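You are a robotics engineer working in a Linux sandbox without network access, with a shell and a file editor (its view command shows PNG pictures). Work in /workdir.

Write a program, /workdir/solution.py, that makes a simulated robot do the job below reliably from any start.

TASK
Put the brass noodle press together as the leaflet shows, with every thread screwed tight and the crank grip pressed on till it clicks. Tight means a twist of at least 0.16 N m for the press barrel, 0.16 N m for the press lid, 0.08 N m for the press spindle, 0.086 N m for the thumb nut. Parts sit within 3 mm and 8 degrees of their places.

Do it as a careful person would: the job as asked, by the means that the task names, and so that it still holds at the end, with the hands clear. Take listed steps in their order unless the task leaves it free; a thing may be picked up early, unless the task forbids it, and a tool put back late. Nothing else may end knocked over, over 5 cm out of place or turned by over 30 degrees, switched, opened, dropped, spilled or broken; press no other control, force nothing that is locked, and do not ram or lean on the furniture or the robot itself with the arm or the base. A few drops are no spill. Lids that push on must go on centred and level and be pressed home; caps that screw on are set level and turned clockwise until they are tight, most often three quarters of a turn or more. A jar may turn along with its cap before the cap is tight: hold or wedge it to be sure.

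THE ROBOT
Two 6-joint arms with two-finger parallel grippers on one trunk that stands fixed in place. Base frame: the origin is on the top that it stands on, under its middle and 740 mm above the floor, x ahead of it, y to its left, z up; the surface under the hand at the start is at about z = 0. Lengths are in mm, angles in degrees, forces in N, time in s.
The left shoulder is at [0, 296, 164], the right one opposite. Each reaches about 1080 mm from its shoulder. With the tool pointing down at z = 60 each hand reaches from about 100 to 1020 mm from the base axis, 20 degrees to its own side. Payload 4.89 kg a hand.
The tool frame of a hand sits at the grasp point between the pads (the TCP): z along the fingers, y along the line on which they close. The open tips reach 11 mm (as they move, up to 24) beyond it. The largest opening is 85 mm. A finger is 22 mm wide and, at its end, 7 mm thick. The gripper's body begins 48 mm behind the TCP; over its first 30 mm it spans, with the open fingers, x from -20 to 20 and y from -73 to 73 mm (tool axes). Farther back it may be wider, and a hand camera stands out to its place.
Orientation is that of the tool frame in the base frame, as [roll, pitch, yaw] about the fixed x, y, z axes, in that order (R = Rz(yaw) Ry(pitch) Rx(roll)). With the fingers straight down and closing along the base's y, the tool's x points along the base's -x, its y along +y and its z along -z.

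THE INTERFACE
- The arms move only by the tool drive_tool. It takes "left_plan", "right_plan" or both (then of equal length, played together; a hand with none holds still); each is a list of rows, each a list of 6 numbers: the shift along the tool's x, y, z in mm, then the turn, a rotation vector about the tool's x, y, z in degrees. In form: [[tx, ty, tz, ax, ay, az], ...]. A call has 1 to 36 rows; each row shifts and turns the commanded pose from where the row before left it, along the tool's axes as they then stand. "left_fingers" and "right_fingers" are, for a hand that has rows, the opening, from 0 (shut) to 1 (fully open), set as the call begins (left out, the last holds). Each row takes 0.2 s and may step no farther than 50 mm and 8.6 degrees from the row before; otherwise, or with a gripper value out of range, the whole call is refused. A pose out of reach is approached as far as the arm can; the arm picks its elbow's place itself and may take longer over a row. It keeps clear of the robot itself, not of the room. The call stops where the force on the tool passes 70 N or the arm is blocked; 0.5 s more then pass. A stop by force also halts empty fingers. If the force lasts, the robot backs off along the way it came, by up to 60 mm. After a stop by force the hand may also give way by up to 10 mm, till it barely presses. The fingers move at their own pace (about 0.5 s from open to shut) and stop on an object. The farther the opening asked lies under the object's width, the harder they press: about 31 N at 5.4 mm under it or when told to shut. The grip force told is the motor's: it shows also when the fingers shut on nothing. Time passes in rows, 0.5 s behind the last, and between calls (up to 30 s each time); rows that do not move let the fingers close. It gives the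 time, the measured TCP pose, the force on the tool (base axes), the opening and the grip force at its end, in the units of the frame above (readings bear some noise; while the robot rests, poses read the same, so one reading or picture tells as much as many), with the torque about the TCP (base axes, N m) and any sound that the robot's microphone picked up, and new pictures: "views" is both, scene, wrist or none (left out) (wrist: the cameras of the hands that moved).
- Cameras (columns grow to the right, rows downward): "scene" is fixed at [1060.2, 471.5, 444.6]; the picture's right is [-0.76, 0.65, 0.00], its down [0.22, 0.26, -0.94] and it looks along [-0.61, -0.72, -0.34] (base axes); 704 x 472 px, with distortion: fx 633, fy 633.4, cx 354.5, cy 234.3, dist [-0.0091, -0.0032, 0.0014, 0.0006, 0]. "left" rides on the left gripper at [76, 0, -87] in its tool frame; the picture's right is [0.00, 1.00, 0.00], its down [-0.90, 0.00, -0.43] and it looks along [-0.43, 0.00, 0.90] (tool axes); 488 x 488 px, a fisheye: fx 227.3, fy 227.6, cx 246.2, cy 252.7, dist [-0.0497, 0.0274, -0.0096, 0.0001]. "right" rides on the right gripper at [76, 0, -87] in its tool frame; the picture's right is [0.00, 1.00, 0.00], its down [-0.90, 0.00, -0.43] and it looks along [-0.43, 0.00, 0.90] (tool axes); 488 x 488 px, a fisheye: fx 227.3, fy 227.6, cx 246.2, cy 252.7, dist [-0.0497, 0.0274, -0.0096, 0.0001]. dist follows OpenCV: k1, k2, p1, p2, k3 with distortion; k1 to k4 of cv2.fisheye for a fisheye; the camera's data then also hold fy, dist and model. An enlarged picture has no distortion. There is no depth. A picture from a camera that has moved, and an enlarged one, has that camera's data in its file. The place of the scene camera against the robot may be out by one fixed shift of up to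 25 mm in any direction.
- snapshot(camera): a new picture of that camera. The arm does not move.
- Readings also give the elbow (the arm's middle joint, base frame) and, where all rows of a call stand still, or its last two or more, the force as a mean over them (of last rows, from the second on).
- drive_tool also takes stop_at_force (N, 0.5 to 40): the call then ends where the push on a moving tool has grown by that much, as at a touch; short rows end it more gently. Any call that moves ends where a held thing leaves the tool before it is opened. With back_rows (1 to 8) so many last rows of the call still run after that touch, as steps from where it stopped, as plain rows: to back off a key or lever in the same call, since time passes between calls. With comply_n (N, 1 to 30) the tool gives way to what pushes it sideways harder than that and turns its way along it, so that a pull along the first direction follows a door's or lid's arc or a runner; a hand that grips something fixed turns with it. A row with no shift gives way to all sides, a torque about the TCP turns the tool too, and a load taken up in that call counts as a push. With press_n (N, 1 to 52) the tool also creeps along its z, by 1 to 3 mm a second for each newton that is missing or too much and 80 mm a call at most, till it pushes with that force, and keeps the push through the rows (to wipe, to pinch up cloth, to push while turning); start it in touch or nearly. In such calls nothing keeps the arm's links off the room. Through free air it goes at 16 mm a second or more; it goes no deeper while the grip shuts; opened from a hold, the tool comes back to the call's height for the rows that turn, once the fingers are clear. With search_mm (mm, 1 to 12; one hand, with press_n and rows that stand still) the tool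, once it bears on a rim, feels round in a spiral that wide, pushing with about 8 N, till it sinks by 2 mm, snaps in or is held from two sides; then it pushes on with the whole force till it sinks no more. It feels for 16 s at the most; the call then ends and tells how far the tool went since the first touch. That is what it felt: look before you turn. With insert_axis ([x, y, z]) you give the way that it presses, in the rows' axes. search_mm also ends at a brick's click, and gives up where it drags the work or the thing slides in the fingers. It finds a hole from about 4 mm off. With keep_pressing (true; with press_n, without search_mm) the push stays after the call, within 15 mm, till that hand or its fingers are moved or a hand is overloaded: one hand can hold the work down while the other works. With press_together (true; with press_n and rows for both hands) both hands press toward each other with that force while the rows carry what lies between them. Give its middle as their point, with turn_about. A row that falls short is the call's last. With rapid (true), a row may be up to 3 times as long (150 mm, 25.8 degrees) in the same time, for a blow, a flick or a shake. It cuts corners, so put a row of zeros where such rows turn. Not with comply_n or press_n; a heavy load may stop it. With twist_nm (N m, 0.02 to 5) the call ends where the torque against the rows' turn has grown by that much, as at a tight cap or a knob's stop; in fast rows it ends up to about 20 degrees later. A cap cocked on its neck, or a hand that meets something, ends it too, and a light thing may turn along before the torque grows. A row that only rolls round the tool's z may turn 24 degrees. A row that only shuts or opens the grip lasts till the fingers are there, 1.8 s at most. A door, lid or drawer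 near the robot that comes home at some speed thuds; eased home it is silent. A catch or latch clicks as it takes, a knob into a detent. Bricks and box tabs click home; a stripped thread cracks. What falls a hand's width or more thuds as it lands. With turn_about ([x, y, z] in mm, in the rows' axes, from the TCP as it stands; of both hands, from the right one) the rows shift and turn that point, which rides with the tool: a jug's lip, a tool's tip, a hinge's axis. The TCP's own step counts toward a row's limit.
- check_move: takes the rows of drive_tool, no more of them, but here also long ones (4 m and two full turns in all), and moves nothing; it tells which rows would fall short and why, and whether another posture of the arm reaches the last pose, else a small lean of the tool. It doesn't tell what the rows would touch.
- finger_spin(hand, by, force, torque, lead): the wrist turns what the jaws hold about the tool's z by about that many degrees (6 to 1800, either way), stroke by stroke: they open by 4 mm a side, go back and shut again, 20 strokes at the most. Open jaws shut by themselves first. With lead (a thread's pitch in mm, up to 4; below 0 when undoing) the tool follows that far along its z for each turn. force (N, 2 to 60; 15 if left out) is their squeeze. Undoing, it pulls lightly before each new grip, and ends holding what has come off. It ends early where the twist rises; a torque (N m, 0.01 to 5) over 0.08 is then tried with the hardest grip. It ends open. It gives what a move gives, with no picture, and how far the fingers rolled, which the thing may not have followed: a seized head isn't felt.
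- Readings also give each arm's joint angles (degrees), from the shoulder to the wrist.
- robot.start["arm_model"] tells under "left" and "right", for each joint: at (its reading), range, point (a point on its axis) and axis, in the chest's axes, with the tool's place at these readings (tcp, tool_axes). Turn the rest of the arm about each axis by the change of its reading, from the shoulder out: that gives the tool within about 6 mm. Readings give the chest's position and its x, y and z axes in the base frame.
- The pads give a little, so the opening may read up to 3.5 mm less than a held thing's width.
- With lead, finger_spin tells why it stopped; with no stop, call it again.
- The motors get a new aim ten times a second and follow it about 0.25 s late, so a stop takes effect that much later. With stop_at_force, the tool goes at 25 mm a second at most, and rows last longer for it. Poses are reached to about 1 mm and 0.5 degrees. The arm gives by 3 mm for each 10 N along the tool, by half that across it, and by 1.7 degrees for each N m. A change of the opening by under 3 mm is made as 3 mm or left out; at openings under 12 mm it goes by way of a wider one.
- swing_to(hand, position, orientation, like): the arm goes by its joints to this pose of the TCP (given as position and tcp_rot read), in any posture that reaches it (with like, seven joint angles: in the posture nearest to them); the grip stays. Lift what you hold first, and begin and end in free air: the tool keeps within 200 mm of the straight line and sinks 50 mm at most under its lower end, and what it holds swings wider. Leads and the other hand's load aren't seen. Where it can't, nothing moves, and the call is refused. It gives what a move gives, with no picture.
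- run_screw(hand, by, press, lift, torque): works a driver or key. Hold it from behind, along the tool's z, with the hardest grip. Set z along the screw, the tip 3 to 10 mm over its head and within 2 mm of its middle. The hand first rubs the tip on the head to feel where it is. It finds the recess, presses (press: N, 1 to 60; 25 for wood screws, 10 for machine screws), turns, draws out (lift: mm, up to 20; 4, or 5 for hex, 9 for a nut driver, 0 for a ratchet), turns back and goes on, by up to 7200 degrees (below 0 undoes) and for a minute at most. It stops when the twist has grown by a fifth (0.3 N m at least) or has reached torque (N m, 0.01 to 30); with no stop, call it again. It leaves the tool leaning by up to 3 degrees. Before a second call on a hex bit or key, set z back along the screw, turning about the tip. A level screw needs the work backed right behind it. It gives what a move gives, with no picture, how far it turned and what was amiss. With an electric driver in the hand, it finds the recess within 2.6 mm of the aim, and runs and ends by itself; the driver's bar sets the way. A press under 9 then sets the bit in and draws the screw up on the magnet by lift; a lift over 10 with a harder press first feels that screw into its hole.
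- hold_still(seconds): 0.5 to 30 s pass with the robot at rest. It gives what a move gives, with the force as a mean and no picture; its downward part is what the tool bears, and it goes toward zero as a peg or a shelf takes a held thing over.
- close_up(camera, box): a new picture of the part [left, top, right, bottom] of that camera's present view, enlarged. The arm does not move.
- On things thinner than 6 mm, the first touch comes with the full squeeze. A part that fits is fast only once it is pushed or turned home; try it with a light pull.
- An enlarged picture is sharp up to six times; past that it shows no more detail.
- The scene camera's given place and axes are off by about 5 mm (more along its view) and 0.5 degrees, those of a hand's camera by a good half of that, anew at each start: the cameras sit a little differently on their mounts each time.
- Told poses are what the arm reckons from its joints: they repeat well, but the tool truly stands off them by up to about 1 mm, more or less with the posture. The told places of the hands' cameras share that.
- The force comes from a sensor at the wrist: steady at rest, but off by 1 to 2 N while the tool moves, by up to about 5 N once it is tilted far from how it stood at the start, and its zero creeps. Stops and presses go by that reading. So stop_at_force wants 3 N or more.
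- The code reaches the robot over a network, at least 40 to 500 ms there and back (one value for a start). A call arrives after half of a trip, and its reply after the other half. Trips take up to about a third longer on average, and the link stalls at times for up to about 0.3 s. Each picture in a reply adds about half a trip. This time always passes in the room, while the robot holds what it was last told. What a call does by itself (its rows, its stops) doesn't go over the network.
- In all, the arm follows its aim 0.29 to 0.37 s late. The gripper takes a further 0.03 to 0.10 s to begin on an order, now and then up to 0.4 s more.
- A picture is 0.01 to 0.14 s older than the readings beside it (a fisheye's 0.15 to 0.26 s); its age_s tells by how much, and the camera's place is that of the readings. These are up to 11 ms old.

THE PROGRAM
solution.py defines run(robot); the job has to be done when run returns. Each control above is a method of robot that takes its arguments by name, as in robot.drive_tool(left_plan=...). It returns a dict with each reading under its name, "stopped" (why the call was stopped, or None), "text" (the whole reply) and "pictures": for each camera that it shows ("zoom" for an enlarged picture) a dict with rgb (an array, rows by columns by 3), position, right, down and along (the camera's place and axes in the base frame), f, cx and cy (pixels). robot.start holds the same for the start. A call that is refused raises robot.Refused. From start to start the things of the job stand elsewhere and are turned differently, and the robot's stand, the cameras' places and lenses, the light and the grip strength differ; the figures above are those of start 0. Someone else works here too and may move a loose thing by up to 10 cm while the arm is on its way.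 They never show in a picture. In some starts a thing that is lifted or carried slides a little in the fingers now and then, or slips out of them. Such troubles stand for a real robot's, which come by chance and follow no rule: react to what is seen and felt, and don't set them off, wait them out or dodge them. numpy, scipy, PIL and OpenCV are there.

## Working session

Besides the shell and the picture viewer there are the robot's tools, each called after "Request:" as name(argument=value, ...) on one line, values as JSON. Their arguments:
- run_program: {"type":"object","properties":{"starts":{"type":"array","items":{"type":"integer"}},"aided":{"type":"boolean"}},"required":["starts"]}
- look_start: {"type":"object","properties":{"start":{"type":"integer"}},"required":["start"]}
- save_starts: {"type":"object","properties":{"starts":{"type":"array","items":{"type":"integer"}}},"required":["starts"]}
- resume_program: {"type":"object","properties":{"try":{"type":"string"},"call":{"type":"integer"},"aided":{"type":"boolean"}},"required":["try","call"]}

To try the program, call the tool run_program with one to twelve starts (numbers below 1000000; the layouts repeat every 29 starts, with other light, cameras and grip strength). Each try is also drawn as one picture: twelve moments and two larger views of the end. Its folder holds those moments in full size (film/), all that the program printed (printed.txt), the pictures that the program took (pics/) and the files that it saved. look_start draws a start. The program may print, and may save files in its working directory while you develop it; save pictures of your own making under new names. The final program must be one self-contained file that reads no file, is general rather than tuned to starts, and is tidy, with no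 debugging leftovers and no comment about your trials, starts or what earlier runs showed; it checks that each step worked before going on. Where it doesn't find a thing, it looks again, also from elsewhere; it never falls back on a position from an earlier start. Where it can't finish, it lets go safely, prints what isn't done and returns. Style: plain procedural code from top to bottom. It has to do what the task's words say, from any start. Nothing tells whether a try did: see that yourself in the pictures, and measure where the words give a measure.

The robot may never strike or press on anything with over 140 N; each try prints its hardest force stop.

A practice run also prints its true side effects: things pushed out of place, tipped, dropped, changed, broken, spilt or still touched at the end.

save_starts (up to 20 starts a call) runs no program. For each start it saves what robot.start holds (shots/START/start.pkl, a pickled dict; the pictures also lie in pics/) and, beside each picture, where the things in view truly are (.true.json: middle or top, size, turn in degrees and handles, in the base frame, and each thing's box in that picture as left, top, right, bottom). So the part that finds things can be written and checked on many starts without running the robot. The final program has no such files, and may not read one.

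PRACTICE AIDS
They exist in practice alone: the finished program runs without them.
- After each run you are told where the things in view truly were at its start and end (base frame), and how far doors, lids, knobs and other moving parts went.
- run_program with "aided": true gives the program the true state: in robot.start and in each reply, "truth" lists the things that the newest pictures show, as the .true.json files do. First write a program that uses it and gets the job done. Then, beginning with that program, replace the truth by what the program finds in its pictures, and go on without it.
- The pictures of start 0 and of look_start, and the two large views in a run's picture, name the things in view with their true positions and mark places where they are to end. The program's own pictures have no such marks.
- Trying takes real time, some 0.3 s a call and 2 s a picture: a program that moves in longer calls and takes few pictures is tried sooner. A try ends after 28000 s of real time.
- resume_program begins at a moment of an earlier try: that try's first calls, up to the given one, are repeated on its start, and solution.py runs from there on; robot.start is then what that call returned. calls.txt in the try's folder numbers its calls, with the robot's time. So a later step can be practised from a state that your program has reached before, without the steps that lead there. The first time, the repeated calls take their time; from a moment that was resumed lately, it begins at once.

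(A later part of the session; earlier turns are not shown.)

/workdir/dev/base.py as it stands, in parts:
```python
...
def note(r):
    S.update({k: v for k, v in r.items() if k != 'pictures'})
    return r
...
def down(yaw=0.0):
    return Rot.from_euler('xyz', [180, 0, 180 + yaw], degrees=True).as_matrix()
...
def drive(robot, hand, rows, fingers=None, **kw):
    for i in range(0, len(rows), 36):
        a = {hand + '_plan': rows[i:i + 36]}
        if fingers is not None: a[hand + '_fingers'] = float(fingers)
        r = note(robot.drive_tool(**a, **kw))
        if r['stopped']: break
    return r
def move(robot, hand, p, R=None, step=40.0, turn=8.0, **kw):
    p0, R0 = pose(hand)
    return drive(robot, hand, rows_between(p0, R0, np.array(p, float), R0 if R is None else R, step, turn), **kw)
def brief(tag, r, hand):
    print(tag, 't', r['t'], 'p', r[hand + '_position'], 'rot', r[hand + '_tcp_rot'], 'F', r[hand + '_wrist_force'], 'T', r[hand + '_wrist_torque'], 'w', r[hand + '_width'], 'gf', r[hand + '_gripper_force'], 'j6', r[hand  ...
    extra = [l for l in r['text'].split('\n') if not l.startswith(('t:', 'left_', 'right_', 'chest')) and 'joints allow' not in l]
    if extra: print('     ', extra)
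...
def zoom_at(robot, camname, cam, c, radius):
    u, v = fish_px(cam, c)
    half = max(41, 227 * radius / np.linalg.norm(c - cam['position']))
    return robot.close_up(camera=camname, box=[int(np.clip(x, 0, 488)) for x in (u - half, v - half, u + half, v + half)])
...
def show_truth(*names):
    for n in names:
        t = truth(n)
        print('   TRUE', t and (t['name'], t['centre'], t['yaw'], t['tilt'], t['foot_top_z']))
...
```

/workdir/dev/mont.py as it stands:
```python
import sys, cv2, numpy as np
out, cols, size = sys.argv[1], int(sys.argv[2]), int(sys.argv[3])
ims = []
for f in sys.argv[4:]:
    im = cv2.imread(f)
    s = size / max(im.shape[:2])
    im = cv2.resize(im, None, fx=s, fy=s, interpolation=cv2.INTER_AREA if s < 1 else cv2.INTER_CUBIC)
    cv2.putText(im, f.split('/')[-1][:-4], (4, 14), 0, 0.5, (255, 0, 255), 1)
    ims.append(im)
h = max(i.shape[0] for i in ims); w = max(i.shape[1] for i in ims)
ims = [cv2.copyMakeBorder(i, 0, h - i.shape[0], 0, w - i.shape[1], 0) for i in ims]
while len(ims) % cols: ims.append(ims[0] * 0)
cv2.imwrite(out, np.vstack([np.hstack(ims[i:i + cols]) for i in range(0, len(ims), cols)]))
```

Request:
resume_program(try="009_start0", call=151, aided=true)

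```text
start 0: the program ran to its end; ended at 628 s after 190 calls; force stops 0; side effects: none; picture: runs/010_start0/film.png
truly, at the start (base frame, mm): noodle die middle [415.0, -226.0, 20.0], turned -76.0 degrees; press piston middle [708.0, -222.0, 42.0], turned -47.0 degrees; press crank middle [635.0, 31.0, 36.0], turned 90.0 degrees; press barrel middle [657.0, -334.0, 55.0], turned 30.0 degrees; press lid middle [436.0, -407.0, 26.0], turned -44.0 degrees; press spindle middle [513.0, 168.0, 42.0], turned -100.0 degrees; thumb nut middle [569.0, 61.0, 20.0], turned -164.0 degrees; crank grip middle [545.0, 120.0, 32.0], turned 90.0 degrees; press stand middle [565.0, -160.0, 40.0], turned 90.0 degrees; tambi press leaflet middle [235.0, -130.0, 133.0], turned 86.0 degrees; tambi press work board middle [555.0, -160.0, 20.0], turned 90.0 degrees; maize cup middle [280.0, -680.0, 168.0], turned -90.0 degrees
truly, at the end (base frame, mm): press crank middle [594.0, -147.0, 194.0], turned 23.0 degrees; press barrel middle [565.0, -160.0, 105.0], turned -148.0 degrees; press lid middle [565.0, -160.0, 151.0], turned 76.0 degrees; press spindle middle [565.0, -160.0, 170.0], turned -65.0 degrees; thumb nut middle [565.0, -160.0, 196.0], turned -111.0 degrees; crank grip middle [624.0, -134.0, 208.0], turned 90.0 degrees; press stand middle [565.0, -160.0, 40.0], turned 90.0 degrees; tambi press work board middle [555.0, -160.0, 20.0], turned 90.0 degrees; tambi press leaflet middle [235.0, -130.0, 133.0], turned 86.0 degrees
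137.0, 165.0])
   TRUE ('press barrel', [565.0, -160.0, 105.0], -148.0, 0, [62.0, 147.0])
   TRUE ('press stand', [565.0, -160.0, 40.0], 90.0, 0, [12.0, 68.0])
crank grip shut t 600.7 p [544.9, 119.8, 51.4] rot [-179.8, 0.1, -179.8] F [1.4, -0.5, 0.5] T [0.04, 0.18, 0.0] w 22.4 gf 31.5 j6 37.3
grip over t 607.2 p [623.8, -133.9, 256.2] rot [-179.6, 0.1, 179.9] F [0.1, -0.6, -0.4] T [0.07, -0.01, 0.0] w 22.4 gf 30.7 j6 14.9
grip touch t 612.5 p [623.4, -133.7, 228.3] rot [180.0, 0.0, 179.9] F [0.3, -0.6, 1.0] T [0.05, 0.04, 0.0] w 22.4 gf 30.6 j6 14.8
      ["stopped in row 22 (right hand): the force on the tool changed by as much as was asked; the commanded pose now lies on the row's line, as far along as the tool got"]
   foot at [ 623.5 -133.5  188.9]
press 8 t 615.0 p [623.7, -133.9, 228.0] rot [180.0, 0.1, 179.9] F [0.1, -1.0, 7.2] T [0.05, 0.11, 0.02] w 22.4 gf 30.8 j6 14.8
  foot [ 623.8 -133.7  188.6]
   TRUE ('crank grip', [624.0, -134.0, 209.0], 90.0, 0, [189.0, 229.0])
   TRUE ('press crank', [594.0, -147.0, 194.0], 24.0, 0, [178.0, 210.0])
   TRUE ('press stand', [565.0, -160.0, 40.0], 90.0, 0, [12.0, 68.0])
press 14 t 617.8 p [624.6, -134.2, 227.8] rot [179.9, 0.2, 179.9] F [-1.8, -1.2, 14.4] T [0.05, 0.05, 0.0] w 22.4 gf 29.9 j6 14.7
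  foot [ 624.7 -134.   188.4]
   TRUE ('crank grip', [624.0, -134.0, 208.0], 90.0, 1, [188.0, 229.0])
   TRUE ('press crank', [594.0, -147.0, 194.0], 24.0, 0, [178.0, 210.0])
   TRUE ('press stand', [565.0, -160.0, 40.0], 90.0, 0, [12.0, 68.0])
press 20 t 620.7 p [624.5, -133.9, 223.9] rot [179.9, 0.4, 179.9] F [-1.4, -2.3, 17.7] T [0.09, 0.01, 0.03] w 22.4 gf 30.7 j6 14.7
      ['heard: snap']
  foot [ 624.6 -133.7  184.5]
   TRUE ('crank grip', [624.0, -134.0, 207.0], 90.0, 1, [187.0, 228.0])
   TRUE ('press crank', [594.0, -147.0, 194.0], 24.0, 0, [178.0, 210.0])
   TRUE ('press stand', [565.0, -160.0, 40.0], 90.0, 0, [12.0, 68.0])
press 26 t 623.5 p [624.3, -134.2, 211.5] rot [180.0, 0.4, 179.9] F [0.5, -1.4, 19.5] T [0.02, 0.05, 0.01] w 22.4 gf 31.6 j6 14.7
  foot [ 624.4 -134.   172.1]
   TRUE ('crank grip', [624.0, -134.0, 208.0], 90.0, 0, [187.0, 228.0])
   TRUE ('press crank', [594.0, -147.0, 194.0], 23.0, 0, [178.0, 210.0])
   TRUE ('press stand', [565.0, -160.0, 40.0], 90.0, 0, [12.0, 68.0])
   TRUE ('crank grip', [624.0, -134.0, 208.0], 90.0, 0, [188.0, 228.0])
   TRUE ('press crank', [594.0, -147.0, 194.0], 23.0, 0, [179.0, 210.0])
   TRUE ('press stand', [565.0, -160.0, 40.0], 90.0, 0, [12.0, 68.0])
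```

```bash
cd /workdir; d=$(ls -d runs/* | tail -1); echo $d; tail -3 $d/calls.txt; cat $d/printed.txt | cut -c1-200;  python3 dev/mont.py tmp/a.png 4 420 $(ls $d/pics/*zoom.png | tail -n +2)
```

```text
runs/010_start0
339 627.3 s drive_tool
340 627.4 s snapshot
341 627.6 s close_up
grip t 337.1 p [565.6, -159.7, 196.5] rot [179.9, 0.0, -179.7] F [-0.4, 0.5, -0.1] T [-0.01, -0.05, -0.01] w 25.9 gf 30.6 j6 13.3
   creep j6 15.4 Tz 0.01 F [-0.3, 0.0, 2.8] []
   creep j6 17.4 Tz 0.01 F [0.1, -0.4, 2.1] []
   creep j6 19.5 Tz 0.01 F [0.1, -0.2, 2.6] []
   creep j6 21.5 Tz 0.01 F [-0.6, 0.2, 2.2] []
   creep j6 23.6 Tz 0.01 F [-0.4, 0.0, 2.3] []
   creep j6 25.5 Tz 0.01 F [0.5, 0.3, 0.1] []
   creep j6 27.6 Tz -0.02 F [0.6, -0.2, 0.9] []
   creep j6 29.5 Tz 0.02 F [-0.7, -0.3, -0.3] []
   creep j6 31.5 Tz 0.03 F [0.0, -0.3, 0.1] []
   creep j6 33.6 Tz 0.01 F [0.2, -0.4, -0.3] []
   creep j6 35.5 Tz 0.01 F [0.2, -0.6, -0.2] []
   creep j6 37.6 Tz 0.01 F [0.4, -0.4, 0.6] []
   creep j6 39.6 Tz 0.0 F [0.4, -0.4, -0.7] []
   creep j6 41.6 Tz -0.03 F [-0.6, 0.2, -0.7] []
   creep j6 43.6 Tz 0.01 F [-0.2, -0.2, -0.7] []
   creep j6 45.6 Tz 0.02 F [0.0, -0.1, -0.7] []
   creep j6 47.5 Tz 0.01 F [-0.2, -0.3, -0.5] []
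   creep j6 49.5 Tz 0.02 F [-0.2, 0.2, -0.5] []
   creep j6 51.6 Tz 0.01 F [-0.1, 0.2, -0.3] []
   creep j6 53.5 Tz 0.02 F [-0.1, 0.6, -0.7] []
   creep j6 55.6 Tz -0.01 F [0.3, 0.0, 0.3] []
   creep j6 57.6 Tz 0.0 F [-0.2, 0.0, -0.3] []
   creep j6 59.6 Tz 0.02 F [0.2, 0.1, -0.3] []
   creep j6 61.6 Tz 0.0 F [-0.3, -0.5, -0.4] []
   creep j6 63.6 Tz 0.01 F [0.3, -0.3, 0.5] []
   creep j6 65.6 Tz -0.02 F [0.8, 0.2, 0.0] []
   creep j6 67.5 Tz 0.01 F [1.0, 0.0, 0.3] []
   creep j6 69.5 Tz 0.01 F [0.4, -0.3, 0.1] []
   creep j6 71.7 Tz 0.01 F [0.2, 0.0, -0.5] []
   creep j6 73.6 Tz 0.02 F [0.4, -0.8, -0.4] []
   TRUE ('press spindle', [565.0, -160.0, 173.0], -31.0, 0, [143.0, 203.0])
   TRUE ('press lid', [565.0, -160.0, 151.0], 76.0, 0, [137.0, 165.0])
   TRUE ('press barrel', [565.0, -160.0, 105.0], -148.0, 0, [62.0, 147.0])
   TRUE ('press stand', [565.0, -160.0, 40.0], 90.0, 0, [12.0, 68.0])
crank t 380.6 p [634.6, 10.5, 45.7] rot [-179.9, 0.1, -89.8] F [-0.6, 0.3, -0.1] T [-0.07, -0.01, 0.01] w 17.8 gf 30.5 j6 -64.1
crank over t 386.5 p [569.8, -150.4, 231.5] rot [-180.0, 0.3, -121.1] F [0.2, -0.5, -1.1] T [0.03, 0.04, -0.02] w 17.8 gf 30.4 j6 -44.6
crank touch t 391.0 p [570.7, -150.7, 207.6] rot [-179.9, 0.2, -121.1] F [-0.1, 0.5, -0.4] T [-0.1, -0.03, -0.02] w 17.8 gf 30.9 j6 -44.6
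      ["stopped in row 19 (right hand): the force on the tool changed by as much as was asked; the commanded pose now lies on the row's line, as far along as the tool got"]
   foot at [ 565.63496713 -159.90627189  181.9       ]
   TRUE ('press crank', [582.0, -133.0, 197.0], 59.0, 0, [182.0, 213.0])
   TRUE ('press spindle', [565.0, -160.0, 173.0], -31.0, 0, [143.0, 203.0])
press t 393.8 p [570.7, -150.7, 207.6] rot [-179.9, 0.1, -121.1] F [-0.3, 0.1, 1.7] T [-0.09, 0.05, -0.01] w 17.8 gf 31.0 j6 -44.5
  foot [ 565.63496713 -159.90627189  181.9       ]
   TRUE ('press crank', [582.0, -131.0, 195.0], 60.0, 7, [174.0, 216.0])
   TRUE ('press spindle', [565.0, -160.0, 173.0], -30.0, 0, [143.0, 203.0])
nut shut t 405.8 p [568.6, 61.0, 42.6] rot [179.9, 0.2, 179.9] F [0.3, -0.2, 0.1] T [-0.02, 0.05, -0.02] w 25.9 gf 30.7 j6 32.5
nut over t 413.9 p [564.6, -160.0, 236.8] rot [179.8, 0.1, -60.4] F [0.7, -0.1, -0.7] T [0.0, 0.09, -0.01] w 25.9 gf 31.2 j6 -106.0
nut touch t 416.3 p [565.6, -160.2, 227.7] rot [179.8, 0.1, -59.8] F [2.1, 0.0, 0.3] T [-0.07, 0.16, -0.01] w 25.9 gf 30.5 j6 -106.6
      ["stopped in row 9 (right hand): the force on the tool changed by as much as was asked; the commanded pose now lies on the row's line, as far along as the tool got"]
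   foot at [ 566.  -160.2  197.1]
   TRUE ('thumb nut', [565.0, -160.0, 205.0], -44.0, 0, [197.0, 213.0])
   TRUE ('press crank', [582.0, -132.0, 195.0], 60.0, 7, [174.0, 216.0])
press t 419.1 p [565.4, -160.0, 227.7] rot [179.9, 0.0, -59.8] F [3.0, -2.0, 4.0] T [-0.09, 0.14, 0.0] w 25.9 gf 31.3 j6 -106.5
  foot [ 565.8 -160.   197.1]
stroke t 423.9 p [565.2, -159.5, 227.0] rot [179.9, -0.2, 59.9] F [3.6, 1.7, 2.0] T [0.16, 0.05, 0.0] w 25.9 gf 30.5 j6 133.7
   TRUE ('thumb nut', [565.0, -160.0, 204.0], 75.0, 0, [196.0, 212.0])
regrip t 429.8 p [565.1, -159.8, 226.8] rot [179.9, 0.0, -59.8] F [2.6, 1.1, 0.0] T [0.01, 0.07, -0.01] w 25.5 gf 31.1 j6 -106.6
stroke t 435.0 p [565.1, -159.7, 226.1] rot [179.9, -0.1, 59.9] F [0.4, -0.1, 2.7] T [0.01, 0.04, 0.01] w 25.5 gf 30.9 j6 133.7
   TRUE ('thumb nut', [565.0, -160.0, 204.0], -165.0, 0, [196.0, 212.0])
regrip t 440.6 p [565.1, -159.5, 225.6] rot [179.9, 0.2, -60.0] F [0.9, 0.1, 0.5] T [-0.03, 0.14, -0.02] w 24.8 gf 30.8 j6 -106.5
stroke t 445.4 p [565.2, -160.0, 224.9] rot [-179.9, 0.2, 60.0] F [-0.3, 0.5, 3.0] T [-0.03, 0.04, 0.01] w 24.8 gf 30.6 j6 133.6
   TRUE ('thumb nut', [565.0, -160.0, 203.0], -46.0, 0, [195.0, 211.0])
regrip t 450.9 p [565.2, -159.8, 224.6] rot [-180.0, 0.0, -59.8] F [1.0, -0.1, -0.1] T [0.0, 0.11, -0.01] w 25.9 gf 30.5 j6 -106.6
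stroke t 456.1 p [565.2, -159.8, 224.1] rot [180.0, 0.0, 59.9] F [0.2, -0.6, 2.7] T [0.04, 0.08, 0.0] w 25.9 gf 30.4 j6 133.7
   TRUE ('thumb nut', [565.0, -160.0, 202.0], 73.0, 0, [194.0, 210.0])
regrip t 461.6 p [565.2, -159.6, 223.9] rot [179.8, 0.2, -60.0] F [0.4, -0.9, 0.5] T [0.11, 0.06, -0.03] w 25.5 gf 30.7 j6 -106.4
stroke t 467.6 p [565.2, -159.8, 223.2] rot [180.0, 0.2, 60.0] F [-0.1, -0.4, 2.4] T [0.08, 0.06, 0.0] w 25.5 gf 31.0 j6 133.7
   TRUE ('thumb nut', [565.0, -160.0, 201.0], -167.0, 0, [193.0, 209.0])
regrip t 473.0 p [565.4, -159.7, 222.8] rot [180.0, 0.1, -59.7] F [0.9, -0.4, 0.4] T [0.07, 0.1, -0.02] w 24.8 gf 30.8 j6 -106.7
stroke t 478.3 p [565.4, -159.9, 222.0] rot [-179.9, 0.1, 59.9] F [0.1, -0.2, 2.0] T [0.01, 0.09, 0.01] w 24.8 gf 31.1 j6 133.7
   TRUE ('thumb nut', [565.0, -160.0, 201.0], -47.0, 0, [193.0, 209.0])
regrip t 483.7 p [565.1, -159.9, 221.6] rot [179.9, 0.2, -59.9] F [0.1, -0.6, 0.0] T [0.09, 0.0, -0.03] w 25.5 gf 30.9 j6 -106.6
stroke t 491.8 p [565.3, -159.9, 221.0] rot [-180.0, 0.1, 59.9] F [0.1, -0.5, 4.5] T [0.06, 0.16, 0.0] w 25.5 gf 31.0 j6 133.8
   TRUE ('thumb nut', [565.0, -160.0, 200.0], 72.0, 0, [192.0, 208.0])
regrip t 497.6 p [565.3, -159.8, 220.5] rot [179.8, 0.2, -59.8] F [0.3, -0.2, 0.4] T [0.0, 0.03, -0.02] w 25.5 gf 30.8 j6 -106.6
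stroke t 502.5 p [565.3, -159.7, 219.8] rot [179.9, 0.0, 59.7] F [-0.8, -0.7, 4.9] T [0.09, -0.01, 0.0] w 25.5 gf 30.9 j6 133.9
   TRUE ('thumb nut', [565.0, -160.0, 199.0], -168.0, 0, [191.0, 207.0])
regrip t 508.4 p [565.3, -160.0, 219.0] rot [-180.0, 0.0, -59.9] F [0.2, -0.2, 0.7] T [0.03, -0.01, -0.01] w 24.8 gf 30.5 j6 -106.5
stroke t 514.1 p [565.3, -159.7, 218.6] rot [-180.0, 0.0, 59.9] F [0.0, -0.8, 2.0] T [0.08, 0.05, 0.0] w 24.8 gf 30.3 j6 133.7
   TRUE ('thumb nut', [565.0, -160.0, 199.0], -48.0, 0, [191.0, 207.0])
regrip t 519.5 p [565.5, -159.9, 218.2] rot [179.9, 0.1, -59.7] F [1.2, -0.4, 0.8] T [0.07, 0.12, -0.03] w 25.5 gf 30.7 j6 -106.7
stroke t 525.5 p [565.4, -160.0, 217.3] rot [179.9, 0.1, 59.9] F [0.5, 0.0, 1.4] T [0.01, 0.14, 0.0] w 25.5 gf 31.2 j6 133.7
   TRUE ('thumb nut', [565.0, -160.0, 198.0], 71.0, 0, [190.0, 206.0])
regrip t 531.0 p [565.2, -159.8, 217.2] rot [-180.0, 0.1, -59.8] F [0.9, -0.1, 0.2] T [0.02, 0.09, -0.02] w 25.9 gf 30.8 j6 -106.7
stroke t 535.8 p [565.4, -160.0, 216.4] rot [-179.9, 0.1, 59.9] F [0.9, -0.4, 3.2] T [0.02, 0.1, 0.0] w 25.9 gf 31.1 j6 133.7
   TRUE ('thumb nut', [565.0, -160.0, 197.0], -169.0, 0, [189.0, 205.0])
regrip t 541.3 p [565.4, -160.0, 216.1] rot [179.9, 0.2, -59.9] F [1.3, 0.0, -0.6] T [0.05, 0.04, -0.03] w 24.8 gf 30.8 j6 -106.6
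stroke t 546.1 p [565.3, -159.9, 215.1] rot [179.9, 0.2, 60.1] F [1.1, -0.5, 2.7] T [0.09, 0.2, 0.0] w 24.8 gf 31.2 j6 133.6
   TRUE ('thumb nut', [565.0, -160.0, 196.0], -49.0, 0, [188.0, 204.0])
regrip t 552.0 p [565.3, -159.6, 214.6] rot [179.7, 0.1, -60.0] F [0.9, 0.0, 0.2] T [-0.03, 0.13, -0.02] w 25.5 gf 30.5 j6 -106.4
   creep j6 -104.7 Tz 0.01 F [1.2, 0.8, -0.2] []
   creep j6 -102.8 Tz 0.0 F [1.1, 0.0, -0.7] []
   creep j6 -100.6 Tz 0.01 F [1.2, -0.1, 0.1] []
   creep j6 -98.6 Tz 0.0 F [0.8, -0.3, -0.2] []
   creep j6 -96.6 Tz 0.0 F [0.9, -0.6, -0.2] []
   creep j6 -94.7 Tz 0.0 F [0.9, -0.5, -0.3] []
   creep j6 -92.6 Tz 0.0 F [0.8, 0.1, -0.1] []
   creep j6 -90.6 Tz 0.0 F [0.9, 0.3, -0.5] []
   creep j6 -88.6 Tz 0.02 F [0.4, -0.9, -0.6] []
   creep j6 -86.6 Tz 0.01 F [0.2, -0.3, -0.5] []
   creep j6 -84.7 Tz 0.01 F [2.8, 1.8, -1.0] []
   creep j6 -82.6 Tz 0.01 F [1.1, 0.9, -0.7] []
   creep j6 -80.5 Tz 0.02 F [1.8, 0.1, -0.1] []
   creep j6 -78.5 Tz 0.01 F [1.1, 0.3, -0.4] []
   creep j6 -76.4 Tz 0.02 F [1.2, -0.1, -0.2] []
   creep j6 -74.5 Tz 0.01 F [1.6, -0.3, -0.7] []
   creep j6 -72.5 Tz 0.0 F [1.2, -0.2, -0.5] []
   creep j6 -70.8 Tz 0.01 F [1.2, -0.5, -0.1] []
   creep j6 -68.8 Tz 0.01 F [0.9, -1.1, -0.3] []
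   creep j6 -66.6 Tz 0.02 F [0.8, -0.4, -0.2] []
   creep j6 -64.6 Tz 0.0 F [1.1, -0.5, -0.7] []
   creep j6 -62.7 Tz 0.0 F [3.0, 0.9, -0.1] []
   creep j6 -60.6 Tz 0.0 F [1.4, 0.0, -0.4] []
   creep j6 -58.5 Tz 0.0 F [1.2, -0.8, -0.6] []
   creep j6 -56.6 Tz 0.01 F [1.2, -0.9, -0.2] []
   creep j6 -54.6 Tz 0.0 F [0.8, -1.1, -0.5] []
   creep j6 -52.7 Tz 0.01 F [1.3, -0.4, -0.7] []
   creep j6 -50.6 Tz 0.01 F [1.2, -0.7, -1.5] []
   creep j6 -48.7 Tz 0.01 F [0.8, -0.4, -0.3] []
   creep j6 -46.6 Tz 0.01 F [0.1, 0.0, -0.5] []
   TRUE ('thumb nut', [565.0, -160.0, 196.0], -110.0, 0, [188.0, 204.0])
   TRUE ('press crank', [594.0, -147.0, 194.0], 24.0, 0, [179.0, 210.0])
   TRUE ('press spindle', [565.0, -160.0, 170.0], -64.0, 0, [140.0, 200.0])
   TRUE ('press lid', [565.0, -160.0, 151.0], 75.0, 0, [137.0, 165.0])
   TRUE ('press barrel', [565.0, -160.0, 105.0], -148.0, 0, [62.0, 147.0])
   TRUE ('press stand', [565.0, -160.0, 40.0], 90.0, 0, [12.0, 68.0])
crank grip shut t 600.7 p [544.9, 119.8, 51.4] rot [-179.8, 0.1, -179.8] F [1.4, -0.5, 0.5] T [0.04, 0.18, 0.0] w 22.4 gf 31.5 j6 37.3
grip over t 607.2 p [623.8, -133.9, 256.2] rot [-179.6, 0.1, 179.9] F [0.1, -0.6, -0.4] T [0.07, -0.01, 0.0] w 22.4 gf 30.7 j6 14.9
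grip touch t 612.5 p [623.4, -133.7, 228.3] rot [180.0, 0.0, 179.9] F [0.3, -0.6, 1.0] T [0.05, 0.04, 0.0] w 22.4 gf 30.6 j6 14.8
      ["stopped in row 22 (right hand): the force on the tool changed by as much as was asked; the commanded pose now lies on the row's line, as far along as the tool got"]
   foot at [ 623.5 -133.5  188.9]
press 8 t 615.0 p [623.7, -133.9, 228.0] rot [180.0, 0.1, 179.9] F [0.1, -1.0, 7.2] T [0.05, 0.11, 0.02] w 22.4 gf 30.8 j6 14.8
  foot [ 623.8 -133.7  188.6]
   TRUE ('crank grip', [624.0, -134.0, 209.0], 90.0, 0, [189.0, 229.0])
   TRUE ('press crank', [594.0, -147.0, 194.0], 24.0, 0, [178.0, 210.0])
   TRUE ('press stand', [565.0, -160.0, 40.0], 90.0, 0, [12.0, 68.0])
press 14 t 617.8 p [624.6, -134.2, 227.8] rot [179.9, 0.2, 179.9] F [-1.8, -1.2, 14.4] T [0.05, 0.05, 0.0] w 22.4 gf 29.9 j6 14.7
  foot [ 624.7 -134.   188.4]
   TRUE ('crank grip', [624.0, -134.0, 208.0], 90.0, 1, [188.0, 229.0])
   TRUE ('press crank', [594.0, -147.0, 194.0], 24.0, 0, [178.0, 210.0])
   TRUE ('press stand', [565.0, -160.0, 40.0], 90.0, 0, [12.0, 68.0])
press 20 t 620.7 p [624.5, -133.9, 223.9] rot [179.9, 0.4, 179.9] F [-1.4, -2.3, 17.7] T [0.09, 0.01, 0.03] w 22.4 gf 30.7 j6 14.7
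      ['heard: snap']
  foot [ 624.6 -133.7  184.5]
   TRUE ('crank grip', [624.0, -134.0, 207.0], 90.0, 1, [187.0, 228.0])
   TRUE ('press crank', [594.0, -147.0, 194.0], 24.0, 0, [178.0, 210.0])
   TRUE ('press stand', [565.0, -160.0, 40.0], 90.0, 0, [12.0, 68.0])
press 26 t 623.5 p [624.3, -134.2, 211.5] rot [180.0, 0.4, 179.9] F [0.5, -1.4, 19.5] T [0.02, 0.05, 0.01] w 22.4 gf 31.6 j6 14.7
  foot [ 624.4 -134.   172.1]
   TRUE ('crank grip', [624.0, -134.0, 208.0], 90.0, 0, [187.0, 228.0])
   TRUE ('press crank', [594.0, -147.0, 194.0], 23.0, 0, [178.0, 210.0])
   TRUE ('press stand', [565.0, -160.0, 40.0], 90.0, 0, [12.0, 68.0])
   TRUE ('crank grip', [624.0, -134.0, 208.0], 90.0, 0, [188.0, 228.0])
   TRUE ('press crank', [594.0, -147.0, 194.0], 23.0, 0, [179.0, 210.0])
   TRUE ('press stand', [565.0, -160.0, 40.0], 90.0, 0, [12.0, 68.0])
```

View /workdir/tmp/a.png

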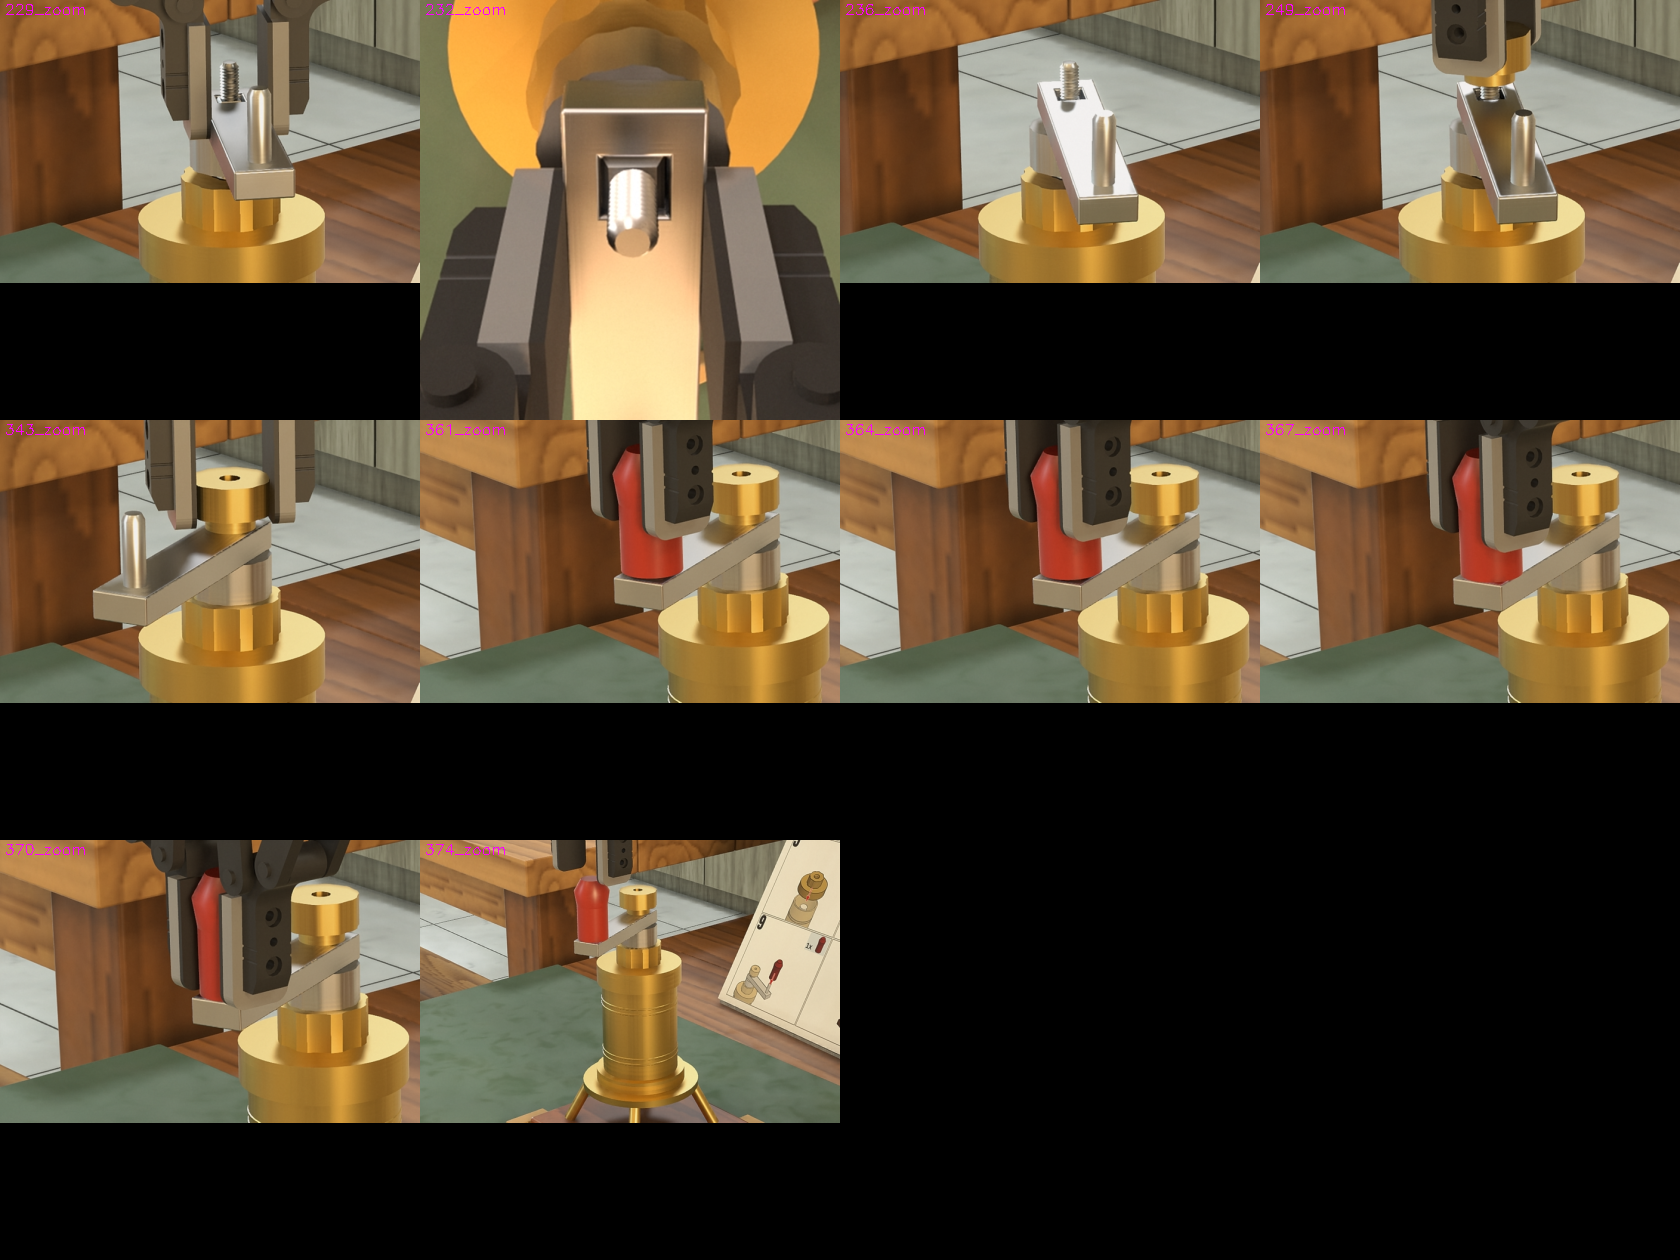

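```bash
cd /workdir; ls runs; cat > dev/e7.py <<'EOF'
def creep(robot, hand, limit, step=2, n=30):
    for i in range(n):
        r = drive(robot, hand, [[0, 0, 0, 0, 0, step]])
        print('   creep j6', r[hand + '_joint angles'][6], 'Tz', r[hand + '_wrist_torque'][2], 'F', r[hand + '_wrist_force'], r[hand + '_width'], [l for l in r['text'].split('\n') if 'heard' in l])
        if r[hand + '_wrist_torque'][2] > limit: break
def run(robot):
    note(robot.start)
    hand = 'right'
    move(robot, hand, [565.3, -159.8, 275], down(100), fingers=40 / 85)
    move(robot, hand, [565.3, -159.8, 188 + 8 + 23.8], down(100))
    r = drive(robot, hand, [[0] * 6], fingers=0); brief('grip', r, hand)
    r = drive(robot, hand, [[0, 0, 0, 0, 0, 3]] * 30, twist_nm=0.06); brief('turn', r, hand)
    for i in range(4):
        note(robot.snapshot(camera='scene')); show_truth('nut', 'press crank', 'spindle', 'lid', 'barrel', 'stand')
        creep(robot, hand, 0.6, 2, 7)
    note(robot.snapshot(camera='scene')); show_truth('nut', 'press crank', 'spindle', 'lid', 'barrel', 'stand')
EOF
cat dev/base.py dev/e7.py > solution.py
```

```text
002_start0
004_start0
005_start0
006_start0
007_start0
008_start0
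009_start0
010_start0
```

Request:
resume_program(try="010_start0", call=341, aided=true)

```text
start 0: the program ran to its end; ended at 667 s after 37 calls; force stops 0; side effects: press nut is still touched; picture: runs/011_start0/film.png
truly, at the start (base frame, mm): noodle die middle [415.0, -226.0, 20.0], turned -76.0 degrees; press piston middle [708.0, -222.0, 42.0], turned -47.0 degrees; press crank middle [635.0, 31.0, 36.0], turned 90.0 degrees; press barrel middle [657.0, -334.0, 55.0], turned 30.0 degrees; press lid middle [436.0, -407.0, 26.0], turned -44.0 degrees; press spindle middle [513.0, 168.0, 42.0], turned -100.0 degrees; thumb nut middle [569.0, 61.0, 20.0], turned -164.0 degrees; crank grip middle [545.0, 120.0, 32.0], turned 90.0 degrees; press stand middle [565.0, -160.0, 40.0], turned 90.0 degrees; tambi press leaflet middle [235.0, -130.0, 133.0], turned 86.0 degrees; tambi press work board middle [555.0, -160.0, 20.0], turned 90.0 degrees; maize cup middle [280.0, -680.0, 168.0], turned -90.0 degrees
truly, at the end (base frame, mm): press crank middle [592.0, -177.0, 194.0], turned -33.0 degrees; press barrel middle [565.0, -160.0, 105.0], turned -150.0 degrees; press lid middle [565.0, -160.0, 151.0], turned 70.0 degrees; press spindle middle [565.0, -160.0, 169.0], turned -122.0 degrees; thumb nut middle [565.0, -160.0, 196.0], turned 160.0 degrees; crank grip middle [619.0, -195.0, 208.0], turned 33.0 degrees; press stand middle [565.0, -160.0, 40.0], turned 89.0 degrees; tambi press work board middle [555.0, -160.0, 20.0], turned 90.0 degrees; tambi press leaflet middle [235.0, -130.0, 133.0], turned 86.0 degrees
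0])
   TRUE ('press stand', [565.0, -160.0, 40.0], 90.0, 0, [12.0, 68.0])
   creep j6 -38.8 Tz 0.08 F [0.9, -0.6, 0.7] 24.8 []
   creep j6 -36.9 Tz 0.09 F [1.0, 0.2, 0.4] 24.8 []
   creep j6 -34.9 Tz 0.09 F [1.2, -0.7, 0.2] 24.8 []
   creep j6 -32.7 Tz 0.11 F [0.7, -0.6, -0.2] 24.8 []
   creep j6 -30.9 Tz 0.12 F [1.0, 0.3, -0.4] 24.8 []
   creep j6 -28.7 Tz 0.15 F [1.0, -0.1, 0.0] 24.8 []
   creep j6 -26.8 Tz 0.13 F [1.1, -0.6, 0.0] 24.8 []
   TRUE ('thumb nut', [565.0, -160.0, 196.0], -174.0, 0, [188.0, 204.0])
   TRUE ('press crank', [594.0, -172.0, 194.0], -24.0, 0, [179.0, 210.0])
   TRUE ('press spindle', [565.0, -160.0, 170.0], -112.0, 0, [140.0, 199.0])
   TRUE ('press lid', [565.0, -160.0, 151.0], 75.0, 0, [137.0, 165.0])
   TRUE ('press barrel', [565.0, -160.0, 105.0], -148.0, 0, [62.0, 147.0])
   TRUE ('press stand', [565.0, -160.0, 40.0], 90.0, 0, [12.0, 68.0])
   creep j6 -24.9 Tz 0.13 F [0.7, 0.0, -0.3] 24.8 []
   creep j6 -22.8 Tz 0.13 F [0.4, 0.2, -0.7] 24.8 []
   creep j6 -21.0 Tz 0.14 F [0.9, -0.1, 0.0] 24.8 []
   creep j6 -18.7 Tz 0.2 F [0.2, -0.5, -0.1] 24.8 []
   creep j6 -17.0 Tz 0.21 F [0.3, -0.5, -0.1] 24.8 []
   creep j6 -15.0 Tz 0.24 F [0.5, 0.0, -0.2] 24.8 []
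   creep j6 -13.0 Tz 0.28 F [-0.1, 0.2, -0.9] 24.8 []
   TRUE ('thumb nut', [565.0, -160.0, 196.0], 173.0, 0, [188.0, 204.0])
   TRUE ('press crank', [593.0, -174.0, 194.0], -28.0, 0, [179.0, 210.0])
   TRUE ('press spindle', [565.0, -160.0, 170.0], -117.0, 0, [140.0, 199.0])
   TRUE ('press lid', [565.0, -160.0, 151.0], 75.0, 0, [137.0, 165.0])
   TRUE ('press barrel', [565.0, -160.0, 105.0], -148.0, 0, [62.0, 147.0])
   TRUE ('press stand', [565.0, -160.0, 40.0], 89.0, 0, [12.0, 68.0])
   creep j6 -11.2 Tz 0.29 F [-0.4, 1.3, 0.0] 24.8 []
   creep j6 -9.0 Tz 0.27 F [-1.7, 2.4, 0.2] 24.8 []
   creep j6 -7.2 Tz 0.28 F [-1.6, 1.7, 0.2] 24.8 []
   creep j6 -4.8 Tz 0.27 F [-0.4, -0.2, 0.3] 24.8 []
   creep j6 -3.3 Tz 0.3 F [-2.6, 1.5, 0.1] 24.8 []
   creep j6 -1.2 Tz 0.34 F [0.0, -0.1, 0.0] 24.8 []
   creep j6 0.7 Tz 0.35 F [-1.4, 1.9, 0.6] 25.2 []
   TRUE ('thumb nut', [565.0, -160.0, 196.0], 160.0, 0, [187.0, 204.0])
   TRUE ('press crank', [592.0, -177.0, 194.0], -33.0, 0, [178.0, 210.0])
   TRUE ('press spindle', [565.0, -160.0, 169.0], -122.0, 0, [140.0, 199.0])
   TRUE ('press lid', [565.0, -160.0, 151.0], 70.0, 0, [137.0, 165.0])
   TRUE ('press barrel', [565.0, -160.0, 105.0], -150.0, 0, [62.0, 147.0])
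   TRUE ('press stand', [565.0, -160.0, 40.0], 89.0, 0, [12.0, 68.0])
```

```bash
cd /workdir; d=$(ls -d runs/* | tail -1); echo $d; cat $d/printed.txt | cut -c1-200
```

```text
runs/011_start0
grip t 633.8 p [565.5, -160.5, 220.0] rot [-179.9, -0.4, -80.0] F [2.4, -0.6, 0.2] T [0.04, 0.14, 0.01] w 24.8 gf 31.2 j6 -86.3
turn t 637.3 p [565.3, -160.5, 219.9] rot [180.0, -0.3, -112.1] F [0.6, -0.4, -0.2] T [0.01, 0.18, -0.05] w 24.8 gf 30.3 j6 -54.3
      ['stopped in row 12 (right hand): the torque grew by the amount asked; the commanded pose is now the measured one']
   TRUE ('thumb nut', [565.0, -160.0, 196.0], -146.0, 0, [188.0, 204.0])
   TRUE ('press crank', [596.0, -164.0, 194.0], -7.0, 0, [179.0, 210.0])
   TRUE ('press spindle', [565.0, -160.0, 170.0], -96.0, 0, [140.0, 200.0])
   TRUE ('press lid', [565.0, -160.0, 151.0], 76.0, 0, [137.0, 165.0])
   TRUE ('press barrel', [565.0, -160.0, 105.0], -148.0, 0, [62.0, 147.0])
   TRUE ('press stand', [565.0, -160.0, 40.0], 90.0, 0, [12.0, 68.0])
   creep j6 -52.5 Tz 0.06 F [1.2, -0.6, 0.0] 24.8 []
   creep j6 -50.5 Tz 0.07 F [0.8, -0.7, -0.7] 24.8 []
   creep j6 -48.5 Tz 0.07 F [1.4, -0.6, -0.1] 24.8 []
   creep j6 -46.6 Tz 0.07 F [1.1, -0.9, -0.5] 24.8 []
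   creep j6 -44.6 Tz 0.09 F [1.2, -0.4, -0.5] 24.8 []
   creep j6 -42.7 Tz 0.08 F [0.8, -0.3, -0.5] 24.8 []
   creep j6 -40.8 Tz 0.09 F [0.8, -0.7, 0.0] 24.8 []
   TRUE ('thumb nut', [565.0, -160.0, 196.0], -160.0, 0, [188.0, 204.0])
   TRUE ('press crank', [596.0, -167.0, 194.0], -15.0, 0, [179.0, 210.0])
   TRUE ('press spindle', [565.0, -160.0, 170.0], -103.0, 0, [140.0, 199.0])
   TRUE ('press lid', [565.0, -160.0, 151.0], 75.0, 0, [137.0, 165.0])
   TRUE ('press barrel', [565.0, -160.0, 105.0], -148.0, 0, [62.0, 147.0])
   TRUE ('press stand', [565.0, -160.0, 40.0], 90.0, 0, [12.0, 68.0])
   creep j6 -38.8 Tz 0.08 F [0.9, -0.6, 0.7] 24.8 []
   creep j6 -36.9 Tz 0.09 F [1.0, 0.2, 0.4] 24.8 []
   creep j6 -34.9 Tz 0.09 F [1.2, -0.7, 0.2] 24.8 []
   creep j6 -32.7 Tz 0.11 F [0.7, -0.6, -0.2] 24.8 []
   creep j6 -30.9 Tz 0.12 F [1.0, 0.3, -0.4] 24.8 []
   creep j6 -28.7 Tz 0.15 F [1.0, -0.1, 0.0] 24.8 []
   creep j6 -26.8 Tz 0.13 F [1.1, -0.6, 0.0] 24.8 []
   TRUE ('thumb nut', [565.0, -160.0, 196.0], -174.0, 0, [188.0, 204.0])
   TRUE ('press crank', [594.0, -172.0, 194.0], -24.0, 0, [179.0, 210.0])
   TRUE ('press spindle', [565.0, -160.0, 170.0], -112.0, 0, [140.0, 199.0])
   TRUE ('press lid', [565.0, -160.0, 151.0], 75.0, 0, [137.0, 165.0])
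   TRUE ('press barrel', [565.0, -160.0, 105.0], -148.0, 0, [62.0, 147.0])
   TRUE ('press stand', [565.0, -160.0, 40.0], 90.0, 0, [12.0, 68.0])
   creep j6 -24.9 Tz 0.13 F [0.7, 0.0, -0.3] 24.8 []
   creep j6 -22.8 Tz 0.13 F [0.4, 0.2, -0.7] 24.8 []
   creep j6 -21.0 Tz 0.14 F [0.9, -0.1, 0.0] 24.8 []
   creep j6 -18.7 Tz 0.2 F [0.2, -0.5, -0.1] 24.8 []
   creep j6 -17.0 Tz 0.21 F [0.3, -0.5, -0.1] 24.8 []
   creep j6 -15.0 Tz 0.24 F [0.5, 0.0, -0.2] 24.8 []
   creep j6 -13.0 Tz 0.28 F [-0.1, 0.2, -0.9] 24.8 []
   TRUE ('thumb nut', [565.0, -160.0, 196.0], 173.0, 0, [188.0, 204.0])
   TRUE ('press crank', [593.0, -174.0, 194.0], -28.0, 0, [179.0, 210.0])
   TRUE ('press spindle', [565.0, -160.0, 170.0], -117.0, 0, [140.0, 199.0])
   TRUE ('press lid', [565.0, -160.0, 151.0], 75.0, 0, [137.0, 165.0])
   TRUE ('press barrel', [565.0, -160.0, 105.0], -148.0, 0, [62.0, 147.0])
   TRUE ('press stand', [565.0, -160.0, 40.0], 89.0, 0, [12.0, 68.0])
   creep j6 -11.2 Tz 0.29 F [-0.4, 1.3, 0.0] 24.8 []
   creep j6 -9.0 Tz 0.27 F [-1.7, 2.4, 0.2] 24.8 []
   creep j6 -7.2 Tz 0.28 F [-1.6, 1.7, 0.2] 24.8 []
   creep j6 -4.8 Tz 0.27 F [-0.4, -0.2, 0.3] 24.8 []
   creep j6 -3.3 Tz 0.3 F [-2.6, 1.5, 0.1] 24.8 []
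   creep j6 -1.2 Tz 0.34 F [0.0, -0.1, 0.0] 24.8 []
   creep j6 0.7 Tz 0.35 F [-1.4, 1.9, 0.6] 25.2 []
   TRUE ('thumb nut', [565.0, -160.0, 196.0], 160.0, 0, [187.0, 204.0])
   TRUE ('press crank', [592.0, -177.0, 194.0], -33.0, 0, [178.0, 210.0])
   TRUE ('press spindle', [565.0, -160.0, 169.0], -122.0, 0, [140.0, 199.0])
   TRUE ('press lid', [565.0, -160.0, 151.0], 70.0, 0, [137.0, 165.0])
   TRUE ('press barrel', [565.0, -160.0, 105.0], -150.0, 0, [62.0, 147.0])
   TRUE ('press stand', [565.0, -160.0, 40.0], 89.0, 0, [12.0, 68.0])
```

```bash
cd /workdir; cat > dev/e8.py <<'EOF'
def creep(robot, hand, limit, step=2, n=30):
    for i in range(n):
        r = drive(robot, hand, [[0, 0, 0, 0, 0, step]])
        print('   creep j6', r[hand + '_joint angles'][6], 'Tz', r[hand + '_wrist_torque'][2], r[hand + '_width'], [l for l in r['text'].split('\n') if 'heard' in l])
        if r[hand + '_wrist_torque'][2] > limit: break
def run(robot):
    note(robot.start)
    hand = 'right'
    move(robot, hand, [565.3, -159.8, 275], down(0), fingers=1)
    cam = robot.snapshot(camera='right')['pictures']['right']
    zoom_at(robot, 'right', cam, np.array([585, -150, 200]), 60)
    move(robot, hand, [565.3, -159.8, 275], down(130), fingers=40 / 85)
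    move(robot, hand, [565.3, -159.8, 188 + 6 + 23.8], down(130))
    r = drive(robot, hand, [[0] * 6], fingers=0); brief('grip', r, hand)
    r = drive(robot, hand, [[0, 0, 0, 0, 0, 3]] * 25); brief('turn', r, hand)
    for i in range(4):
        note(robot.snapshot(camera='scene')); show_truth('nut', 'spindle', 'lid', 'barrel', 'stand')
        creep(robot, hand, 1.5, 5, 7)
    note(robot.snapshot(camera='scene')); show_truth('nut', 'spindle', 'lid', 'barrel', 'stand')
EOF
cat dev/base.py dev/e8.py > solution.py
```

```text
(no output)
```

Request:
resume_program(try="010_start0", call=341, aided=true)

```text
start 0: the program ran to its end; ended at 673 s after 40 calls; force stops 0; side effects: press nut is still touched; picture: runs/012_start0/film.png
truly, at the start (base frame, mm): noodle die middle [415.0, -226.0, 20.0], turned -76.0 degrees; press piston middle [708.0, -222.0, 42.0], turned -47.0 degrees; press crank middle [635.0, 31.0, 36.0], turned 90.0 degrees; press barrel middle [657.0, -334.0, 55.0], turned 30.0 degrees; press lid middle [436.0, -407.0, 26.0], turned -44.0 degrees; press spindle middle [513.0, 168.0, 42.0], turned -100.0 degrees; thumb nut middle [569.0, 61.0, 20.0], turned -164.0 degrees; crank grip middle [545.0, 120.0, 32.0], turned 90.0 degrees; press stand middle [565.0, -160.0, 40.0], turned 90.0 degrees; tambi press leaflet middle [235.0, -130.0, 133.0], turned 86.0 degrees; tambi press work board middle [555.0, -160.0, 20.0], turned 90.0 degrees; maize cup middle [280.0, -680.0, 168.0], turned -90.0 degrees
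truly, at the end (base frame, mm): press crank middle [591.0, -177.0, 194.0], turned -33.0 degrees; press barrel middle [565.0, -160.0, 105.0], turned -150.0 degrees; press lid middle [565.0, -160.0, 151.0], turned 70.0 degrees; press spindle middle [565.0, -160.0, 169.0], turned -122.0 degrees; thumb nut middle [565.0, -160.0, 196.0], turned 154.0 degrees; crank grip middle [619.0, -195.0, 208.0], turned 33.0 degrees; press stand middle [565.0, -160.0, 40.0], turned 89.0 degrees; tambi press work board middle [555.0, -160.0, 20.0], turned 90.0 degrees; tambi press leaflet middle [235.0, -130.0, 133.0], turned 86.0 degrees
-160.0, 105.0], -148.0, 0, [62.0, 147.0])
   TRUE ('press stand', [565.0, -160.0, 40.0], 90.0, 0, [12.0, 68.0])
   creep j6 -36.9 Tz 0.27 25.5 []
   creep j6 -31.6 Tz 0.26 25.9 []
   creep j6 -26.6 Tz 0.2 25.9 []
   creep j6 -21.6 Tz 0.12 25.9 []
   creep j6 -16.6 Tz 0.07 25.5 []
   creep j6 -11.4 Tz 0.02 24.8 []
   creep j6 -6.9 Tz 0.28 24.8 []
   TRUE ('thumb nut', [565.0, -160.0, 196.0], 166.0, 0, [188.0, 204.0])
   TRUE ('press spindle', [565.0, -160.0, 170.0], -120.0, 0, [140.0, 199.0])
   TRUE ('press lid', [565.0, -160.0, 151.0], 72.0, 0, [137.0, 165.0])
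   TRUE ('press barrel', [565.0, -160.0, 105.0], -150.0, 0, [62.0, 147.0])
   TRUE ('press stand', [565.0, -160.0, 40.0], 89.0, 0, [12.0, 68.0])
   creep j6 -1.9 Tz 0.35 24.8 []
   creep j6 3.0 Tz 0.42 25.2 []
   creep j6 8.4 Tz 0.35 25.5 []
   creep j6 13.2 Tz 0.28 25.5 []
   creep j6 18.2 Tz 0.22 25.9 []
   creep j6 23.5 Tz 0.15 25.9 []
   creep j6 28.7 Tz 0.09 25.5 []
   TRUE ('thumb nut', [565.0, -160.0, 196.0], 157.0, 0, [188.0, 204.0])
   TRUE ('press spindle', [565.0, -160.0, 169.0], -122.0, 0, [140.0, 199.0])
   TRUE ('press lid', [565.0, -160.0, 151.0], 70.0, 0, [137.0, 165.0])
   TRUE ('press barrel', [565.0, -160.0, 105.0], -150.0, 0, [62.0, 147.0])
   TRUE ('press stand', [565.0, -160.0, 40.0], 89.0, 0, [12.0, 68.0])
   creep j6 33.5 Tz -0.03 25.2 []
   creep j6 38.0 Tz 0.28 24.8 []
   creep j6 43.1 Tz 0.37 25.2 []
   creep j6 48.2 Tz 0.31 25.5 []
   creep j6 53.5 Tz 0.26 25.9 []
   creep j6 58.5 Tz 0.19 25.9 []
   creep j6 63.6 Tz 0.11 25.5 []
   TRUE ('thumb nut', [565.0, -160.0, 196.0], 155.0, 0, [188.0, 204.0])
   TRUE ('press spindle', [565.0, -160.0, 169.0], -122.0, 0, [140.0, 199.0])
   TRUE ('press lid', [565.0, -160.0, 151.0], 70.0, 0, [137.0, 165.0])
   TRUE ('press barrel', [565.0, -160.0, 105.0], -150.0, 0, [62.0, 147.0])
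   TRUE ('press stand', [565.0, -160.0, 40.0], 89.0, 0, [12.0, 68.0])
   creep j6 68.7 Tz 0.04 25.2 []
   creep j6 73.7 Tz 0.13 24.8 []
   creep j6 78.2 Tz 0.43 25.2 []
   creep j6 83.2 Tz 0.34 25.5 []
   creep j6 88.2 Tz 0.28 25.9 []
   creep j6 93.3 Tz 0.22 25.9 []
   creep j6 98.5 Tz 0.15 25.9 []
   TRUE ('thumb nut', [565.0, -160.0, 196.0], 154.0, 0, [188.0, 204.0])
   TRUE ('press spindle', [565.0, -160.0, 169.0], -122.0, 0, [140.0, 199.0])
   TRUE ('press lid', [565.0, -160.0, 151.0], 70.0, 0, [137.0, 165.0])
   TRUE ('press barrel', [565.0, -160.0, 105.0], -150.0, 0, [62.0, 147.0])
   TRUE ('press stand', [565.0, -160.0, 40.0], 89.0, 0, [12.0, 68.0])
```

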